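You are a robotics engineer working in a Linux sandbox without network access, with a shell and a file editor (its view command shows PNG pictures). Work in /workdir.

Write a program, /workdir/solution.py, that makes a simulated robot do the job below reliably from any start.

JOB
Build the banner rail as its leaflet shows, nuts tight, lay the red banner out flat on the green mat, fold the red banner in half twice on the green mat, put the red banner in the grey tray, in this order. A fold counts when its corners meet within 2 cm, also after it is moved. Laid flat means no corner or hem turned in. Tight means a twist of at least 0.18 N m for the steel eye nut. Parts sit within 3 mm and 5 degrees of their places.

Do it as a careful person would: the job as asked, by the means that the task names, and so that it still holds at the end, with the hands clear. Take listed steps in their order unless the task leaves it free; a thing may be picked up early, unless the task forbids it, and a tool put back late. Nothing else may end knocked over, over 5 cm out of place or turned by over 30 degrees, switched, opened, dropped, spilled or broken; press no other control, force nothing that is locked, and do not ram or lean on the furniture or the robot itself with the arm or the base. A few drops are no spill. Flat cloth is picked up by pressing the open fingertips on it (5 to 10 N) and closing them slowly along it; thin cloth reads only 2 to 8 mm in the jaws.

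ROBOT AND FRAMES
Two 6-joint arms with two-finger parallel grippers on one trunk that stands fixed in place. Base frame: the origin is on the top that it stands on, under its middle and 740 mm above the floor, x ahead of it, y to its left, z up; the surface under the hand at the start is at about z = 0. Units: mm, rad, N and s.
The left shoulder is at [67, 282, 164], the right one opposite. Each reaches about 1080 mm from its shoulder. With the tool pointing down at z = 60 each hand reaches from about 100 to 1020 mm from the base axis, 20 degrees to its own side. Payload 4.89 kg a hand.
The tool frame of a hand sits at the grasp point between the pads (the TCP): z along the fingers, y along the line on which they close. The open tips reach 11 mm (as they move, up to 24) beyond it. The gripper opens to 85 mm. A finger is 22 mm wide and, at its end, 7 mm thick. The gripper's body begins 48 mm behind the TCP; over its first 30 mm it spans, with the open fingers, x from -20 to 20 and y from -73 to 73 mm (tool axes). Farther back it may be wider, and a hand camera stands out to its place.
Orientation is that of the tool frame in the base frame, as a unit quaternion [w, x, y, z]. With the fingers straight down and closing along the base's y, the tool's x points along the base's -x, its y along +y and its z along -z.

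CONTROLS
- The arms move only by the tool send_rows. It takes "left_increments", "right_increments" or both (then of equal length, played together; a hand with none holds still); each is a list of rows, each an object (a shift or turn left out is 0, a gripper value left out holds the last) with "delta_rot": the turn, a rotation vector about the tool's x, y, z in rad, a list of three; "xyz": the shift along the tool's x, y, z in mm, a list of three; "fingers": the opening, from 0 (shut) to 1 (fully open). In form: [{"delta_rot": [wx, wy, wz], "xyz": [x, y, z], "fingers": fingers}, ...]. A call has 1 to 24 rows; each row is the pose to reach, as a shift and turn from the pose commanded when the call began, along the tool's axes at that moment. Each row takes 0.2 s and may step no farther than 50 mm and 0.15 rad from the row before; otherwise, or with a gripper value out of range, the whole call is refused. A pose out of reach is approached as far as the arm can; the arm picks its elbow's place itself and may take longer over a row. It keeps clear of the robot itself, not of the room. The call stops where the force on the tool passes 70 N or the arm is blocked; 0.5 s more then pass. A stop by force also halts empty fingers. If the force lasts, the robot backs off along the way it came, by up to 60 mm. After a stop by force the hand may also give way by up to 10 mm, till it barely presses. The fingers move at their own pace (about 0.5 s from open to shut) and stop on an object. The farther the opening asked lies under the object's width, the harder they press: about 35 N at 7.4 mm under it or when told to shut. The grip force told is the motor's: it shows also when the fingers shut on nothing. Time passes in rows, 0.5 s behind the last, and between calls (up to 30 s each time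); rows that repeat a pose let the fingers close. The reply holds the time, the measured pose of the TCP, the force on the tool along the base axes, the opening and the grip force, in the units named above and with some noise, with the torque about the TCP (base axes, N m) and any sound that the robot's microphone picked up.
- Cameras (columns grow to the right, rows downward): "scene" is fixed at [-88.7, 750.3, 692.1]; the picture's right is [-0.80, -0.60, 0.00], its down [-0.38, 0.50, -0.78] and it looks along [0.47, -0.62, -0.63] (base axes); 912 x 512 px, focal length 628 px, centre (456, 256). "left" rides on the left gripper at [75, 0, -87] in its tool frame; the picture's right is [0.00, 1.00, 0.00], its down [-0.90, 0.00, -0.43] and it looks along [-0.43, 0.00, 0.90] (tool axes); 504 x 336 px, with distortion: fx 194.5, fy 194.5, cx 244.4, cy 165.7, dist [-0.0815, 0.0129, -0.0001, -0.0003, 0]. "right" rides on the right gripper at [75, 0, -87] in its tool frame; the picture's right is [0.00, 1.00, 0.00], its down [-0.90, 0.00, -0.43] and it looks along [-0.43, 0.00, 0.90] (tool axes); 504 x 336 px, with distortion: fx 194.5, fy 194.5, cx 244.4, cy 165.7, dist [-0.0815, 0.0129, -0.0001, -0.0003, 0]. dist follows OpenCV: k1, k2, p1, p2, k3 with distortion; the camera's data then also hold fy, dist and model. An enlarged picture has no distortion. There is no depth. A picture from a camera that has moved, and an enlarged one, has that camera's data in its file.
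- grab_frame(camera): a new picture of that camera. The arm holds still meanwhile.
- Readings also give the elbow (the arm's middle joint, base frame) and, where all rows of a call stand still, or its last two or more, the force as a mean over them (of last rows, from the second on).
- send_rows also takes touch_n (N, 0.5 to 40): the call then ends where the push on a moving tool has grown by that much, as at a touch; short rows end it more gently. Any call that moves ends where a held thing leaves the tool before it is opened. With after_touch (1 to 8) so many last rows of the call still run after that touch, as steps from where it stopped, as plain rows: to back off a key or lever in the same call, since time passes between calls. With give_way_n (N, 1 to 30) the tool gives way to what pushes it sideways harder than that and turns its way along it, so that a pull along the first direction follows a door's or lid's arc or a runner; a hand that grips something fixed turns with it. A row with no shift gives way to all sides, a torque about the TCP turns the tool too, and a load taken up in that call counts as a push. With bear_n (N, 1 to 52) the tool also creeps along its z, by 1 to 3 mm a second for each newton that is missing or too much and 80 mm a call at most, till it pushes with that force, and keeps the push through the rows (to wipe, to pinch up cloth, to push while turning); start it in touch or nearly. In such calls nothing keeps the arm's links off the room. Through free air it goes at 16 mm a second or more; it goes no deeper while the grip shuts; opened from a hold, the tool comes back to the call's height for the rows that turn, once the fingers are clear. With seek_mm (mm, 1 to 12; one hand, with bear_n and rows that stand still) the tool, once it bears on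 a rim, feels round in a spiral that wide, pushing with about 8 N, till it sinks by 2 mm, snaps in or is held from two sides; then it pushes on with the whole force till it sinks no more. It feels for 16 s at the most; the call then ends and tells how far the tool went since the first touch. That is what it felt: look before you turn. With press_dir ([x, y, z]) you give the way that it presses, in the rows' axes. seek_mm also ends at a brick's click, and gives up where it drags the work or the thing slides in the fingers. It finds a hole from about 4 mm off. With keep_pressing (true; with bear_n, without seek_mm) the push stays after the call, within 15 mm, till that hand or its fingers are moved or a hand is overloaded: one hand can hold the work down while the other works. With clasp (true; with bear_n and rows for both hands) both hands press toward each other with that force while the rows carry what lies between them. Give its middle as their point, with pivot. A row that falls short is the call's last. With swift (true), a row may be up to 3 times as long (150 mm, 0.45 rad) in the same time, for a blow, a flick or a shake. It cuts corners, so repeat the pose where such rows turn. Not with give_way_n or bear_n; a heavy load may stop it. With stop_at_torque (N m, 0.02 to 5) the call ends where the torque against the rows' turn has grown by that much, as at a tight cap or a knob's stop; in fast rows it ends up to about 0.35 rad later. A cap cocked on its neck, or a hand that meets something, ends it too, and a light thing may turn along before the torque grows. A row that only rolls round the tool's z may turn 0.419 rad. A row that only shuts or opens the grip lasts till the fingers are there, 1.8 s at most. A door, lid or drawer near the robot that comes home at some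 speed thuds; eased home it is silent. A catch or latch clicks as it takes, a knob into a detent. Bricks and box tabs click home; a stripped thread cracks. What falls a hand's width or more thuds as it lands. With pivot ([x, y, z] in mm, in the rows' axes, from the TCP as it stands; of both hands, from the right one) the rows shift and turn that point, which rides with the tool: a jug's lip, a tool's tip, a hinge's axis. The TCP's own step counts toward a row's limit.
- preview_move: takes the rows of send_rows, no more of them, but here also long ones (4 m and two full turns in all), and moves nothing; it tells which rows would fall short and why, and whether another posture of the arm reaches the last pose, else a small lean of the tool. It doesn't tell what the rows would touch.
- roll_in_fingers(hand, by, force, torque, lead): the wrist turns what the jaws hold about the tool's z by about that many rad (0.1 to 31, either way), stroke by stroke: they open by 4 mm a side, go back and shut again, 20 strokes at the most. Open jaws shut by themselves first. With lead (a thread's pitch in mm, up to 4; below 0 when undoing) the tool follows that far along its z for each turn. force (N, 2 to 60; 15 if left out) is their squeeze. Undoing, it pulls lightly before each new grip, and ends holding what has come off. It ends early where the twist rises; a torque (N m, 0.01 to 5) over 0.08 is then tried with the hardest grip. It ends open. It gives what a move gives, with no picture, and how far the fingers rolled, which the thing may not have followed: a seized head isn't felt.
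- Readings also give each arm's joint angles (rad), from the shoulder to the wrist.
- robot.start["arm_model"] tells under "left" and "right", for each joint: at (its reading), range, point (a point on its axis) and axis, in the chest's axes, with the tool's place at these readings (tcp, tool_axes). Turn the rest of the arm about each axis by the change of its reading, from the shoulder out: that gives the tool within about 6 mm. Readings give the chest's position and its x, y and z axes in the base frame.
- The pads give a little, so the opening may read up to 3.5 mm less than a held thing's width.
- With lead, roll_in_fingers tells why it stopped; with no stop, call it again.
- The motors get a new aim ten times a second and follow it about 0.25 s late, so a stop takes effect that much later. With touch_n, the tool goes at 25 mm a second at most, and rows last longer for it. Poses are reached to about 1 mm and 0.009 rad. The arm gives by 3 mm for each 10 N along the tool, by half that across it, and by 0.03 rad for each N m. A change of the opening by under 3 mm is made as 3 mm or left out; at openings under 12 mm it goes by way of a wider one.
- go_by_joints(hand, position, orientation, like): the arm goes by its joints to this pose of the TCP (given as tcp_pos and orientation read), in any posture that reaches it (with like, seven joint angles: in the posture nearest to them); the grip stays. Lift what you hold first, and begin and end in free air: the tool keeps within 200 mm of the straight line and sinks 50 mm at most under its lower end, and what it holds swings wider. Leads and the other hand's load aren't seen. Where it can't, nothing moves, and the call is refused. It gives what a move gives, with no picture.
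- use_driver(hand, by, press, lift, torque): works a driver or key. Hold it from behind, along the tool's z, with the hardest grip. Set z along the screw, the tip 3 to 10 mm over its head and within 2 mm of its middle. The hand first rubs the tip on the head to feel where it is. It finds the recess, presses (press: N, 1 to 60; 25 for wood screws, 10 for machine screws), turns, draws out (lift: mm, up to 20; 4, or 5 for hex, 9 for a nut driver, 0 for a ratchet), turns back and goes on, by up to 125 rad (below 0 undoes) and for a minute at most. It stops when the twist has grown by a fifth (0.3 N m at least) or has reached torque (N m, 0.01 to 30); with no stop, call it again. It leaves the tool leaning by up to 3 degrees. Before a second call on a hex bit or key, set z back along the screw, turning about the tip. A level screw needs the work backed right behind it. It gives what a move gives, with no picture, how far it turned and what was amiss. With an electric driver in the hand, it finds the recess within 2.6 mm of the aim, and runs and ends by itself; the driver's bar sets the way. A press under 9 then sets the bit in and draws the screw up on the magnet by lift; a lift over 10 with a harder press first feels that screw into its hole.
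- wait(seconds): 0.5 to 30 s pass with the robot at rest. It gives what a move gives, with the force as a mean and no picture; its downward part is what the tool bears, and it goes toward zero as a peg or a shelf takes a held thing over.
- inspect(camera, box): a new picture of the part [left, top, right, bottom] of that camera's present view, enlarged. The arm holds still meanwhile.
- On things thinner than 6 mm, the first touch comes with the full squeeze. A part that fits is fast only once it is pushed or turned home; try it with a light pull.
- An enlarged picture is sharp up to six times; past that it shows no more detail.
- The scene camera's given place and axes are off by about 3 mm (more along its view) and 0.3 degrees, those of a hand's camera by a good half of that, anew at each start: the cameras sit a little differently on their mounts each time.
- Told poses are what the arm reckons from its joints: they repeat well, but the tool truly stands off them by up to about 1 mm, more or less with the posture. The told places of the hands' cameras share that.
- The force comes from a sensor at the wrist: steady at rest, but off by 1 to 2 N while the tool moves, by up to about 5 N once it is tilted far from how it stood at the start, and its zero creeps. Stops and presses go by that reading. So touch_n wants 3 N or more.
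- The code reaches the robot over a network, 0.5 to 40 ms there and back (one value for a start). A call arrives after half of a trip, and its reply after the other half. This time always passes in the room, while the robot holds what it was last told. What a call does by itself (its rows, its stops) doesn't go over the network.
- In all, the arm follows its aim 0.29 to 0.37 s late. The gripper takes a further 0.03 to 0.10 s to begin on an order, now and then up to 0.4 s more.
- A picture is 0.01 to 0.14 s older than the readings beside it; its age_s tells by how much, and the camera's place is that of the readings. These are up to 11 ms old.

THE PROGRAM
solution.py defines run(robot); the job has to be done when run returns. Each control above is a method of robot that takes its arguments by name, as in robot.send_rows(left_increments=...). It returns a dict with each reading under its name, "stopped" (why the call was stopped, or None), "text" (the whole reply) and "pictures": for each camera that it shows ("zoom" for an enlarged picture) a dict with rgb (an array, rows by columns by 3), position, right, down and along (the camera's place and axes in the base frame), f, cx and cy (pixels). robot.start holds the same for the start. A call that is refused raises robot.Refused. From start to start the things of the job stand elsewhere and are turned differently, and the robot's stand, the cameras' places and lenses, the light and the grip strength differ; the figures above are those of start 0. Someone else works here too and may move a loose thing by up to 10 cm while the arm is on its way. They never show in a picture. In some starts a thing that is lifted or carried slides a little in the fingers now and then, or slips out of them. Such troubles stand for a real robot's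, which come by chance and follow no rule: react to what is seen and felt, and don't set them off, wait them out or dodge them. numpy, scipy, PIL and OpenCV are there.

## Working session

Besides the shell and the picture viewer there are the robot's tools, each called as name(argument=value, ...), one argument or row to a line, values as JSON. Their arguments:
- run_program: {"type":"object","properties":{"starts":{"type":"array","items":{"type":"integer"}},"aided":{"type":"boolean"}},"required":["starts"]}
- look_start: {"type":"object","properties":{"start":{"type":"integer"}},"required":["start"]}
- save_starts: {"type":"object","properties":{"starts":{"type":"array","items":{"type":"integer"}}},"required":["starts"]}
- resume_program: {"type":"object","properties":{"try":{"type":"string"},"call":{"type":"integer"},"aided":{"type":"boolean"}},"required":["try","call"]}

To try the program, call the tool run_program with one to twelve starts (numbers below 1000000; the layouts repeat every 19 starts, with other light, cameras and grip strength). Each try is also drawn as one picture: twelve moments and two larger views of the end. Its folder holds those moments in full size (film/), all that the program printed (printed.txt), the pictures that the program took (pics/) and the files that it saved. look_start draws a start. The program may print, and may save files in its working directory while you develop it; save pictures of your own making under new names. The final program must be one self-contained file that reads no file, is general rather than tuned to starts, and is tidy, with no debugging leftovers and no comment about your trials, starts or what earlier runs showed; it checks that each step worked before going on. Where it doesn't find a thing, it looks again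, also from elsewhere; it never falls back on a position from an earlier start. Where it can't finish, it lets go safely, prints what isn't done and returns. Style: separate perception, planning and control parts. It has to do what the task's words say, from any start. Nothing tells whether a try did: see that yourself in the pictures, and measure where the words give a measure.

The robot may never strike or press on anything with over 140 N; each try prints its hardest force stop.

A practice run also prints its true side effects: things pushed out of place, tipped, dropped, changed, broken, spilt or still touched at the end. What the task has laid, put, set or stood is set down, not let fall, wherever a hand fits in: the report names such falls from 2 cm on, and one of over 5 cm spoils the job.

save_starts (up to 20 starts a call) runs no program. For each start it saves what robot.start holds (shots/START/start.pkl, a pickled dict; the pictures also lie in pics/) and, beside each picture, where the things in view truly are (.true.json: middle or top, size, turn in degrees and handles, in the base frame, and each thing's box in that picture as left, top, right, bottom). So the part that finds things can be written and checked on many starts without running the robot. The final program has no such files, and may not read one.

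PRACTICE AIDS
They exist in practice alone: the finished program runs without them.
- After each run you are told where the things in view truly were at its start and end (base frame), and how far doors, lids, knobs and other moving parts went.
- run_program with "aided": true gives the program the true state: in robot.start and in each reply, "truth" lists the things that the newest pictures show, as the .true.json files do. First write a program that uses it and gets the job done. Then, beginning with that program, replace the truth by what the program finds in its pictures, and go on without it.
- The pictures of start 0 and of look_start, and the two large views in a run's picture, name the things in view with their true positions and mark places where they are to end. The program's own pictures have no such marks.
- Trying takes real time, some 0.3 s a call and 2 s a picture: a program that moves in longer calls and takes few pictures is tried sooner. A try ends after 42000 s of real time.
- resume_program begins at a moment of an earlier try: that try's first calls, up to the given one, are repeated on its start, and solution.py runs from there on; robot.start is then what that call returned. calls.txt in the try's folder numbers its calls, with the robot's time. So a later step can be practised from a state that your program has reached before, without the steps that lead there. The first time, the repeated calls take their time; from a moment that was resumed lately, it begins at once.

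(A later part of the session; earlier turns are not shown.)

```bash
cd /workdir && wc -l src/*.py
```

```text
   121 src/10_geometry.py
   232 src/20_vision.py
    98 src/22_shapes.py
   141 src/24_find.py
   226 src/30_banner.py
   119 src/40_grasps.py
   277 src/45_pinches.py
   135 src/50_arms.py
   101 src/52_eyes.py
   420 src/60_rail.py
   548 src/70_cloth.py
    32 src/80_run.py
  2450 total
```

```bash
cd /workdir && sed -n 1,420p src/70_cloth.py
```

```text
# ======================================================================================
# Control: handling cloth
# ======================================================================================

SURVEY_HALF = vec(200, 340)
LOOKOUTS = ((400, -480), (250, -100), (480, 100))


class Fingers:
    """Looks at the banner, pinches it up, carries it, lets it go and slides it."""

    def __init__(self, arms, eyes, scene):
        self.arms, self.eyes, self.scene = arms, eyes, scene

    def standby(self, hand):
        return at_height(on_mat(self.scene.mat, 30, SIDE[hand] * 440), 280), tool(ahead_of(self.scene.mat))

    def look_over(self, xy, height=370.0):
        """Takes the right hand high above a place, and the left one out of its way."""
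        arms, mat = self.arms, self.scene.mat
        away = xy - ARM_BASE["right"]
        xy = ARM_BASE["right"] + unit(away) * np.clip(norm(away), 290, 750)
        if arms.position("left")[1] < xy[1] + 120 or norm(arms.position("left") - arms.position("right")) < 300:
            aside = aloft("right", at_height(on_mat(mat, -60, -190), 230), ahead_of(mat))
            arms.travel({"left": self.standby("left"), "right": aside}, 140, opening=44)
        arms.travel({"left": self.standby("left"), "right": (at_height(xy, height), tool(ahead_of(mat)))}, 140, opening=44)

    def survey(self):
        """The banner as the right hand sees it from above."""
        mat = self.scene.mat
        self.look_over(on_mat(mat, -20, 0))
        cloth = find_cloth(self.eyes.area("right", mat.xy, SURVEY_HALF), mat, mat.xy, SURVEY_HALF)
        if cloth and not cloth.cut_off:
            return cloth
        for lookout in (None,) + LOOKOUTS:
            if lookout:
                self.look_over(vec(*lookout))
            cloth = find_cloth(self.eyes.whole("right"), mat, mat.xy, vec(400, 700), 2.5)
            if cloth:
                self.look_over(vec(cloth.centre[0] + 30, min(cloth.centre[1], mat.xy[1] + 120)))
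                return find_cloth(self.eyes.area("right", cloth.centre, 290), mat, cloth.centre, 290) or cloth
        raise Failed("the banner is not to be seen")

    def tips(self, hand):
        position, axes = self.arms.aim[hand]
        return position + TIP_REACH * axes[:, 2]

    def holds(self, hand):
        return self.arms.width(hand) > 0.4

    def carry(self, stages, **options):
        """Follows stages with cloth in the hands that they name."""
        self.arms.follow(stages, **options)
        for hand in HANDS:
            goals = [stage[hand][0] for stage in stages if hand in stage]
            if goals and not self.holds(hand):
                raise Mishap(f"the banner slipped out of the {hand} hand")
            if goals:
                self.arms.expect_at(hand, goals[-1], 15.0)

    def rise(self, hands, height, step=30):
        self.arms.follow([{hand: (self.arms.position(hand) + height * UP,) for hand in hands}], step=step)

    def come_over(self, touches, cloth, thickness):
        """Brings the hands over their spots and sees that the cloth, if one is given, lies where it lay."""
        over = {touch.hand: hovering(touch, 76)[:2] for touch in touches}
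        idle = other(touches[0].hand)
        if idle not in over and not 0.4 < self.arms.width(idle) < 16:
            over[idle] = self.standby(idle)
        self.arms.travel(over, 130, opening=max(touches[0].opening, 20))
        if cloth:
            self.expect_unmoved(touches[-1], cloth, 1.5 * thickness)

    def come_down(self, touches, cloth, thickness):
        self.come_over(touches, cloth, thickness)
        self.arms.follow([{touch.hand: hovering(touch, thickness) for touch in touches}], step=30)

    def expect_unmoved(self, touch, cloth, slack):
        """Compares what a hand sees round its spot with the cloth as it was seen before."""
        near = find_cloth(self.eyes.area(touch.hand, touch.spot, 100), self.scene.mat, touch.spot, 100, 2.0)
        if near:
            depths = cloth.depth(near.plan.xy[near.plan.seen])
            if np.mean(np.where(near.mask[near.plan.seen], depths < -slack, depths > slack)) < 0.06:
                return
        raise Mishap("the banner is no longer where it was seen")

    def press(self, strokes, force, gap):
        """Presses on the cloth, gap below the fingertips, and runs {hand: [(level shift, opening)]} on it."""
        tracks = {}
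        for hand, stroke in strokes.items():
            position, axes = self.arms.aim[hand]
            tracks[hand] = [(position, axes, None)] * (3 + math.ceil(gap / 3)) + [
                (position + at_height(shift, 0), axes, opening) for shift, opening in stroke]
        self.arms.play(tracks, bear_n=force)

    def pinch(self, pinches, cloth, thickness):
        """Pinches the cloth up a little; puts it back and says so if a hand has nothing."""
        self.come_down(pinches, cloth, thickness)
        count, strokes = max(3, round(pinches[0].opening / 15)), {}
        for pinch in pinches:
            shares = [0] * (pinch.lead > 0) + [k / count for k in range(1, count + 1)] + [1]
            strokes[pinch.hand] = [(pinch.inward * (pinch.lead + share * pinch.drift * pinch.opening / 2),
                                    pinch.opening * (1 - share)) for share in shares]
        self.press(strokes, 7.0, thickness)
        self.rise(strokes, 25, 13)
        caught = all(map(self.holds, strokes))
        if not caught:
            self.rise(strokes, -20, 20)
            self.unpinch(pinches)
        return caught

    def unpinch(self, pinches, extra=0.0):
        """Sets the fingertips down and spreads the ridge between them, the outer one going further by extra."""
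        self.press({pinch.hand: [(-pinch.inward * share * (pinch.drift * pinch.opening / 2 + extra), pinch.opening * share)
                                 for share in (1 / 3, 2 / 3, 1, 1)] for pinch in pinches}, 5.0, 6.0)
        self.rise([pinch.hand for pinch in pinches], 60)

    def draw_off(self, stage):
        """Eases the jaws and takes them off the cloth by way of a stage, which lays the held ridge down."""
        halfway = {hand: ((self.arms.aim[hand][0] + position) / 2, axes) for hand, (position, axes) in stage.items()}
        self.arms.follow([{hand: (None, None, 18) for hand in stage}, halfway,
                          {hand: (*pose, 38) for hand, pose in stage.items()}, {},
                          {hand: (position + 50 * UP,) for hand, (position, _) in stage.items()}], step=25)

    def slide(self, slides, cloth=None):
        """Presses on the banner and moves it over the mat."""
        self.come_down(slides, cloth, 6.0)
        count = int(np.clip(math.ceil(max(norm(slide.shift) for slide in slides) / 12), 2, 18))
        self.press({slide.hand: [(slide.shift * k / count, None) for k in range(1, count + 1)] for slide in slides}, 8.0, 6.0)
        self.rise([slide.hand for slide in slides], 40)

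    def wipe(self, wipes, cloth):
        """Runs the shut fingertips just clear of the cloth, which tips over what stands up, and presses at the end."""
        self.come_over(wipes, cloth, 6.0)
        self.arms.follow([{wipe.hand: hovering(wipe._replace(spot=wipe.spot + share * wipe.shift), gap) for wipe in wipes}
                          for share, gap in ((0, 5), (0.24, 4.5), (0.44, 8), (0.76, 7), (1, 4))], step=25)
        self.press({wipe.hand: [] for wipe in wipes}, 8.0, 4.0)
        self.arms.follow([{wipe.hand: (self.arms.position(wipe.hand) + height * UP, None, opening) for wipe in wipes}
                          for height, opening in ((20, 0), (50, 30))])

    def recover(self):
        """After a mishap: lays what is still held on the mat, and draws the hands up and out."""
        arms, mat = self.arms, self.scene.mat
        holding = [hand for hand in HANDS if 0.4 < arms.width(hand) < 16]
        if holding:
            spread = 130 if len(holding) > 1 else 190
            yaws = {hand: split_yaw(arms.aim[hand][1])[0] for hand in holding}
            lift = {hand: aloft(hand, at_height(self.tips(hand), max(self.tips(hand)[2], 110)), yaws[hand]) for hand in holding}
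            over, down = ({hand: aloft(hand, at_height(on_mat(mat, 30, SIDE[hand] * spread), height), yaws[hand])
                           for hand in holding} for height in (110, 22))
            arms.follow([lift, over, down], step=40)
        arms.follow([{hand: (None, None, 44) for hand in HANDS}])
        clear = {}
        for hand in HANDS:
            position = arms.position(hand)
            away = position[:2] - ARM_BASE[hand]
            clear[hand] = (at_height(ARM_BASE[hand] + unit(away) * max(norm(away), 270), max(position[2], 130)),)
        arms.follow([clear])


class Spreader:
    """Opens the banner.

    Hung from one corner it trails the opposite one. Laid by these two it shows a third, which has a
    long hem in common with the first; laid by that hem it opens. What is left is slid out.
    """

    def __init__(self, arms, eyes, scene, fingers):
        self.arms, self.eyes, self.scene, self.fingers = arms, eyes, scene, fingers
        self.misses, self.hem_lays, self.held_side = 0, 0, 0.0
        self.pulled_side = self.bunch = None
        self.tried = []  # what was done to the open banner since it was last laid

    def improve(self, sheet):
        """Takes one step toward a flat banner."""
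        if not (sheet.is_open() and self.smooth(sheet) or self.by_hem(sheet)):
            self.by_corners(sheet.cloth)

    def smooth(self, sheet):
        """Wipes the tips down, then pulls out slack and opens corners by turns; tells whether there is hope in it."""
        tried, index = self.tried, int(np.argmax(sheet.gaps))
        if "wipe" not in tried:
            for count, wipes in enumerate(corner_wipes(sheet, self.scene)):
                self.fingers.wipe(wipes, None if count else sheet.cloth)
            tried.append("wipe")
            return True
        wide = sheet.gaps[index] > 2.4 * EAR_GAP
        if sheet.gaps[index] >= EAR_GAP and sheet.lies_on(self.scene.mat, 8) and tried[-1] in ("stretch", "wipe" * wide):
            moves = scrape_slides(sheet, index, self.scene) if tried.count("scrape") < 2 else None
            if moves:
                tried.append("scrape")
                self.fingers.slide(moves[0], sheet.cloth)
                self.fingers.slide(moves[1])
                return True
            if wide:
                return False
        self.pulled_side, slides = stretch_slides(sheet, self.scene, self.pulled_side)
        if not slides or tried.count("stretch") >= 4:
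            return False
        tried.append("stretch")
        self.fingers.slide(slides, sheet.cloth)
        return True

    def pinch(self, pinches, cloth, thickness):
        caught = self.fingers.pinch(pinches, cloth, thickness)
        self.misses = 0 if caught else self.misses + 1
        if not caught:
            raise Mishap("the fingers did not get the banner")

    def by_hem(self, sheet):
        """Lays the banner by the ends of a long hem; tells whether it had one worth taking.

        A banner that lay open already is turned over, which brings what was turned under to the top.
        """
        cloth = sheet.cloth
        if self.misses > 1 or self.hem_lays >= (3 if cloth.area > 0.85 * BANNER_SIZE.prod() else 1):
            return False
        for a, b, side in sorted(long_hems(cloth, self.scene.mat), key=lambda hem: (2 * self.held_side + 1) * hem[2]):
            pinches = [leg_pinch(hand, cloth, tip, [leg_toward(tip, partner.xy, 0.9)], self.scene, 6 * self.misses)
                       for hand, tip, partner in (("left", a, b), ("right", b, a))]
            if all(pinches) and (side != self.held_side or cloth.area > 0.9 * BANNER_SIZE.prod()):
                self.pinch(pinches, cloth, 7)
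                self.hem_lays += 1
                self.lay_by_hem(pinches, -side if sheet.is_open() else side)
                return True
        return False

    def by_corners(self, cloth):
        """Hangs the banner from its likeliest corner, lays it by a diagonal and, if it can, goes on to a hem."""
        first, front = self.take_first_corner(cloth)
        self.hem_lays, self.held_side, self.bunch, self.tried = 0, 0.0, None, []
        self.draw_out(first, cloth.centre)
        second = self.take_opposite_corner()
        if second is None:
            self.bunch = self.fingers.tips("right")[:2]
            return self.let_go_of(first)
        self.lay([second, first], 1, 215, (-150, 120), 440, 0)
        self.fingers.unpinch([second], 20)
        third = self.take_next_corner(first, front)
        if third is None:
            return self.fingers.unpinch([first], 20)
        self.lay_by_hem([third, first], -1)

    def take_first_corner(self, cloth):
        """Returns the right hand's pinch and the face that it holds."""
        options = corner_pinches(cloth, self.scene, self.bunch)[:2]
        if self.misses >= len(options):
            options += filter(lambda option: option[0], [(heap_pinch("right", cloth, self.scene), None)])
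        if not options:
            return self.fetch_back(cloth)
        pinch, front = options[self.misses % len(options)]
        self.pinch([pinch], cloth, 14)
        return pinch, front

    def fetch_back(self, cloth):
        """Has the left hand take a banner that lies beyond the right one's reach; it is then laid on the mat."""
        pinch = heap_pinch("left", cloth, self.scene)
        if pinch is None:
            raise Failed("the banner lies out of reach")
        self.pinch([pinch], cloth, 14)
        raise Mishap("the banner lay beyond the right hand's reach")

    def draw_out(self, pinch, middle):
        """Lifts the banner until it hangs free, and draws it along the mat as it comes down."""
        mat = self.scene.mat
        change, top = pinch.turn_to_partner(mat), on_mat(mat, 0, 220)
        stages = [{"right": aloft("right", at_height(xy, height), pinch.yaw - change * share)}
                  for xy, height, share in ((middle, 200, 2 / 3), ((middle + top) / 2, 400, 1 / 3), (top, 490, 0))]
        self.fingers.carry(stages[:2] + [{**stages[2], "rows": 5}, {"rows": 3}], step=60, swing=0.3)
        self.fingers.carry([{"right": aloft("right", at_height(on_mat(mat, 0, left), height), pinch.yaw)}
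                            for left, height in ((195, 470), (-30, 270), (-240, 75))], step=45)

    def let_go_of(self, pinch):
        self.arms.follow([{"right": aloft("right", at_height(self.fingers.tips("right"), 18), pinch.yaw)},
                          {"right": (None, None, 44), "rows": 2}], step=30)

    def look_from_left(self, middle, half):
        mat = self.scene.mat
        self.arms.travel({"left": (at_height(on_mat(mat, -25, 120), 310), tool(ahead_of(mat)))}, 200, opening=44)
        if not self.fingers.holds("right"):
            raise Mishap("the banner slipped out of the right hand")
        return find_cloth(self.eyes.area("left", middle, half), mat, middle, half)

    def take_opposite_corner(self):
        """Pinches the trailing end with the left hand."""
        held = self.fingers.tips("right")
        for attempt in range(3):
            cloth = self.look_from_left(on_mat(self.scene.mat, 0, 110), vec(170, 230))
            tips = [tip for tip in (cloth.tips() if cloth else []) if norm(tip.xy - held[:2]) > 270]
            if not tips:
                return None
            tip = max(tips, key=lambda tip: norm(tip.xy - held[:2]) + 12 * cornerness(tip))
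            toward = unit(held[:2] - tip.xy)
            legs = sorted(tip.legs, key=lambda leg: -min(leg.length, 80) - 20 * leg.along @ toward)
            pinch = leg_pinch("left", cloth, tip, legs, self.scene, 6 * attempt)
            if pinch and self.fingers.pinch([pinch], cloth, 9):
                pinch.pull_along(toward)
                return pinch
        return None

    def take_next_corner(self, first, front):
        """Pinches, with the left hand, a corner on top that has a long hem in common with the right hand's."""
        mat, held = self.scene.mat, self.fingers.tips("right")[:2]
        for attempt in range(2):
            cloth = self.look_from_left(on_mat(mat, -10, 40), vec(190, 260))
            tips = [tip for tip in (cloth.tips() if cloth else []) if 330 < norm(tip.xy - held) < 445
                    and (held - tip.xy) @ direction(ahead_of(mat)) > 100 and leg_toward(tip, held, 0.85)]
            tip = max(tips, key=cornerness, default=None)
            if tip is None or cornerness(tip) < 0 or tip.front != front:
                return None
            pinch = leg_pinch("left", cloth, tip, [leg_toward(tip, held, 0.85)], self.scene, 6 * attempt)
            if pinch and self.fingers.pinch([pinch], cloth, 7):
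                first.slant = math.pi / 2 * round(first.slant / (math.pi / 2) + 0.5)
                return pinch
        return None

    def lay_by_hem(self, pinches, side):
        self.held_side, self.tried = side, []
        self.lay(pinches, side, 250, (-165, 140) if side > 0 else (185, -108), 375, 45)
        self.fingers.unpinch(pinches, 20)

    def abreast(self, pinches, ahead, left, gap, height):
        """A stage with both hands side by side over the mat."""
        spots = {hand: on_mat(self.scene.mat, ahead, left + SIDE[hand] * gap / 2) for hand in HANDS}
        return {pinch.hand: aloft(pinch.hand, at_height(spots[pinch.hand], height), pinch.yaw) for pinch in pinches}

    def tauten(self, stage_for, gap, longest):
        """Widens the gap between the hands until the cloth pulls; returns the gap."""
        arms, way = self.arms, at_height(self.scene.mat.basis[0], 0)
        slack = arms.force("right") - arms.force("left")
        while gap < longest:
            pull = (arms.force("right") - arms.force("left") - slack) @ way / 2
            if pull > 0.9:
                return gap - min(10.0, 2 * pull)
            gap = min(longest, gap + (20 if pull < 0.4 else 10))
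            self.fingers.carry([stage_for(gap), {}, {}])
        return gap

    def lay(self, pinches, way, depth, course, longest, left):
        """Lifts the banner by two pinches until it hangs by depth, and draws it over the mat as it comes down."""
        mat, (start, end) = self.scene.mat, course
        tips = {hand: self.fingers.tips(hand) for hand in HANDS}
        gap = min(longest, norm(tips["left"] - tips["right"]))
        changes = {pinch.hand: pinch.turn_to_partner(mat) for pinch in pinches}
        stages = []
        for share, height in ((0.3, 0.5 * depth), (0.65, 0.9 * depth), (1.0, depth + 45)):
            stages.append({})
            for pinch in pinches:
                goal = on_mat(mat, start, left + SIDE[pinch.hand] * gap / 2)
                xy = goal + (1 - share) * (tips[pinch.hand][:2] - goal)
                yaw = pinch.yaw - (1 - share) * changes[pinch.hand]
                stages[-1][pinch.hand] = aloft(pinch.hand, at_height(xy, height), yaw)
        self.fingers.carry(stages + [{"rows": 3}], step=45)
        gap = self.tauten(lambda gap: self.abreast(pinches, start, left, gap, depth + 45), gap, longest)
        stages = [self.abreast(pinches, start + way * ahead, left, gap - 8 * (height < 50), height)
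                  for ahead, height in descent(depth, abs(end - start))]
        last = {"rows": 2}
        for pinch in pinches:
            spot = on_mat(mat, end, left + SIDE[pinch.hand] * (gap / 2 - 20))
            axes = stance(pinch.hand, [spot, spot - pinch.inward * 42], pinch.yaw, pinch.opening, self.scene)
            axes = aloft(pinch.hand, at_height(spot, 0), pinch.yaw)[1] if axes is None else axes
            last[pinch.hand] = by_tips(at_height(spot, MAT_TOP + 7 + 11 * abs(axes[2, 0])), axes)
        self.fingers.carry(stages + [last], step=42)


class Folder:
    """Folds the banner by lifting it at the line of the fold and drawing it down over the mat."""

    SPINE_OPENING, GATHERED, EASE = 78, 30, 13

    def __init__(self, arms, scene, fingers):
        self.arms, self.scene, self.fingers = arms, scene, fingers

    def held_at(self, pinches, middle, height, way, tilt, share=1.0):
        """A stage with the held line turned, by this share, square to the way, and the hands leaning that way by tilt."""
        line = pinches[0].spot - pinches[1].spot
        square = across(way) * np.sign(across(way) @ direction(ahead_of(self.scene.mat)))
        turned, stage = share * wrap(heading(square) - heading(line)), {}
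        for pinch in pinches:
            spot = middle + direction(heading(line) + turned) * SIDE[pinch.hand] * norm(line) / 2
            axes = leaned(turn(UP * turned) @ pinch.axes, heading(way), tilt)
            stage[pinch.hand] = in_reach(pinch.hand, at_height(spot, height), axes)
        return stage

    def drape(self, pinches, lift, way, depth, course, tilt):
        """After the stages of the lift, lets the banner hang from the held line and draws it along as it comes down."""
        start, end = course
        self.fingers.carry(lift + [self.held_at(pinches, start, depth + 24, way, 0.3)], step=30)
        stages = [self.held_at(pinches, start + unit(end - start) * ahead, height, way, lean)
                  for (ahead, height), lean in zip(descent(depth, norm(end - start)), (0.35, 0.35, 0.35, tilt))]
        self.fingers.carry(stages + [self.held_at(pinches, end, 12, way, tilt)], step=30)
        self.fingers.draw_off(self.held_at(pinches, end + 58 * tilt * way, 46 * tilt, way, tilt))

    def first_fold(self, sheet):
        """Halves the long sides; tells whether the line of the fold was in reach.

        The weave makes hanging cloth lean to one side of its face, so it is drawn along a little aslant.
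        """
        mat, (far_left, near_left, near_right, far_right) = self.scene.mat, sheet.corners
        ends = [(far_left + far_right) / 2, (near_left + near_right) / 2]
        pinches = fold_pinches(ends, (10, 10), (0.1, -0.1), (50, 50), self.scene)
        if pinches is None:
            return False
        if not self.fingers.pinch(pinches, sheet.cloth, 6):
            raise Mishap("the fingers did not get the banner")
        lift = [{pinch.hand: (self.arms.aim[pinch.hand][0] + 100 * UP,) for pinch in pinches}]
        slant = 25 if sheet.front else -25
        self.drape(pinches, lift, mat.basis[0], 200, (on_mat(mat, -slant, -115), on_mat(mat, slant, 160)), 0.6)
        return True

    def take_both_layers(self, spine, hems, cloth):
        """The pinch at the first fold raises a ridge for the other hand to follow.

        That hand gathers the two loose hems only part way and shuts off the mat, where the inner one can give.
        """
        arms, fingers = self.arms, self.fingers
        fingers.come_over([spine, hems], cloth, 10)
        arms.follow([{"left": hovering(spine, 10), "right": hovering(hems, 35)}], step=30)
        fingers.press({"left": [(vec(0, 0), opening) for opening in closing(spine.opening, 0)]}, 7.0, 8)
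```

```bash
cd /workdir && sed -n 420,548p src/70_cloth.py; cat src/80_run.py
```

```text
        fingers.press({"left": [(vec(0, 0), opening) for opening in closing(spine.opening, 0)]}, 7.0, 8)
        arms.follow([{"left": (arms.position("left") + 14 * UP,), "right": hovering(hems, 10)}], step=13)
        fingers.press({"right": [(vec(0, 0), opening) for opening in closing(hems.opening, self.GATHERED)]}, 7.0, 8)
        eased = arms.position("right") + self.EASE * UP
        arms.move("right", eased, opening=self.GATHERED + 4)
        arms.follow([{"right": (eased, None, opening)} for opening in (26, 18, 10, 0, 0)])
        arms.follow([{"right": (None, None, 0)}])
        fingers.rise(HANDS, 20, 13)
        if not all(map(fingers.holds, HANDS)):
            fingers.rise(HANDS, -25, 20)
            fingers.unpinch([spine, hems])
            raise Mishap("the fingers did not get the banner at both ends")

    def second_fold(self, sheet):
        """Halves it the other way and turns it so that the new fold faces the tray; tells whether it was in reach."""
        mat, (far_left, near_left, near_right, far_right) = self.scene.mat, sheet.corners
        ends = [(far_left + near_left) / 2, (far_right + near_right) / 2]
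        pinches = fold_pinches(ends, (18, 22), (0.2, -0.05), (self.SPINE_OPENING, 85), self.scene)
        if pinches is None:
            return False
        self.take_both_layers(*pinches, sheet.cloth)
        start, end = on_mat(mat, 25, 240), on_mat(mat, 50, 55)
        here, way = (pinches[0].spot + pinches[1].spot) / 2, unit(end - start)
        lift = [self.held_at(pinches, here + share * (start - here), 136, way, 0.3 * share, share)
                for share in (0, 0.25, 0.5, 0.75)]
        self.drape(pinches, lift, way, 114, (start, end), 0.8)
        return True


class Stower:
    """Draws the folded banner by its last fold over the tray's rim and lays it down inside."""

    GRIP = (56, 10)

    def __init__(self, arms, eyes, scene, fingers):
        self.arms, self.eyes, self.scene, self.fingers = arms, eyes, scene, fingers

    def find_tray(self):
        scene = self.scene
        for guess in [scene.tray or beside(scene.mat)] + [Box(xy, ahead_of(scene.mat), TRAY_SIZE) for xy in LOOKOUTS]:
            self.fingers.look_over(guess.xy + (40, 0), 340)
            scene.tray = find_tray(self.eyes.whole("right"), guess, vec(240, 200))
            if scene.tray:
                return
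        raise Failed("the grey tray was not found")

    def stow(self, sheet):
        """Tells whether the folded banner was in reach."""
        fingers, scene = self.fingers, self.scene
        self.find_tray()
        pinch = spine_pinch(sheet, scene, *self.GRIP)
        if pinch is None:
            return False
        if not fingers.pinch([pinch], sheet.cloth, 14):
            raise Mishap("the fingers did not get the folded banner")

        def held_at(xy, height, share=1.0):
            yaw = pinch.yaw + share * wrap(heading(scene.tray.basis[1]) - heading(pinch.inward))
            return {"right": aloft("right", at_height(xy, height), yaw)}

        here, before = fingers.tips("right")[:2], scene.tray.point(0, TRAY_SIZE[1] / 2 + 55)
        if scene.tray.outside(here) > 110:
            fingers.carry([held_at(here + 0.7 * (before - here), 32, 0.7), held_at(before, 62)], step=30)
        else:
            fingers.carry([held_at(here, 62)], step=30)
        scene.tray = find_tray(self.eyes.whole("right"), scene.tray, 120) or scene.tray
        course = [(side, height) for side, height in ((166, 62), (100, 70), (30, 55), (-45, 22), (-45, 16))
                  if side <= scene.tray.local(fingers.tips("right"))[1] + 20 or side < 0]
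        fingers.carry([held_at(scene.tray.point(0, side), height) for side, height in course], step=25)
        fingers.draw_off(held_at(scene.tray.point(0, -65), 34))
        return True

    def survey(self):
        """The banner in the tray, or None if it is not seen there."""
        tray = self.scene.tray
        self.fingers.look_over(tray.xy + (50, 0), 300)
        view = self.eyes.area("right", tray.xy, 200)
        tray = self.scene.tray = find_tray(view, tray, 60) or tray
        cloth = find_cloth(view, Box(tray.xy, tray.angle, TRAY_SIZE - 24), tray.xy, 200, z=TRAY_FLOOR + 5)
        return cloth if cloth and not cloth.cut_off else None


class BannerJob:
    """Looks at the banner again and again, and does what its state calls for."""

    LEFT_TO_DO = ("laying the banner flat", "folding it", "folding it", "putting it in the tray")

    def __init__(self, arms, eyes, scene):
        self.scene, self.fingers = scene, Fingers(arms, eyes, scene)
        self.spreader = Spreader(arms, eyes, scene, self.fingers)
        self.folder = Folder(arms, scene, self.fingers)
        self.stower = Stower(arms, eyes, scene, self.fingers)
        self.stage = 0  # seen so far, in this order: 1 flat, 2 halved, 3 quartered

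    def do(self):
        for _ in range(45):
            try:
                if self.step():
                    return
            except Mishap as mishap:
                print("trying again:", mishap)
                self.fingers.recover()
        raise Failed(self.LEFT_TO_DO[self.stage] + " did not succeed")

    def step(self):
        """Tells whether the banner lies folded in the tray afterwards."""
        mat = self.scene.mat
        sheet = Sheet(self.fingers.survey(), mat)
        on_the_mat = sheet.lies_on(mat, 20)
        if sheet.is_quartered() and (self.stage == 3 or self.stage == 2 and on_the_mat):
            self.stage = 3
            if self.stower.stow(sheet):
                return self.is_stowed()
        elif sheet.is_halved() and (self.stage == 2 or self.stage == 1 and on_the_mat):
            self.stage = 2
            if self.folder.second_fold(sheet):
                return False
        elif sheet.is_flat() and sheet.lies_on(mat, 8) and self.spreader.tried:
            self.stage = 1
            if self.folder.first_fold(sheet):
                return False
        self.stage = 0
        self.spreader.improve(sheet)
        return False

    def is_stowed(self):
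        cloth = self.stower.survey()
        sheet = cloth and Sheet(cloth, self.scene.tray)
        return bool(sheet) and sheet.is_quartered() and sheet.lies_on(self.scene.tray, 0)


# ======================================================================================
# The job
# ======================================================================================

def let_go_safely(bench, banner):
    """Sets down whatever is held and lifts the hands clear."""
    try:
        if bench.held:
            bench.recover()
        elif bench.scene.mat:
            banner.fingers.recover()
    except (Mishap, Failed) as trouble:
        print("the hands are not clear:", trouble)


def run(robot):
    arms, scene = Arms(robot), Scene()
    eyes = Eyes(arms)
    bench, banner = Bench(arms, eyes, scene), BannerJob(arms, eyes, scene)
    undone = "the rail, and laying out, folding and putting away the banner"
    try:
        bench.overview()
        RailBuilder(arms, eyes, scene, bench).build()
        undone = "the banner is not folded in the tray"
        banner.do()
    except (Mishap, Failed) as trouble:
        let_go_safely(bench, banner)
        print(f"not done: {undone} ({trouble})")
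    else:
        print("done: the rail is built and the banner lies folded in the tray")
```

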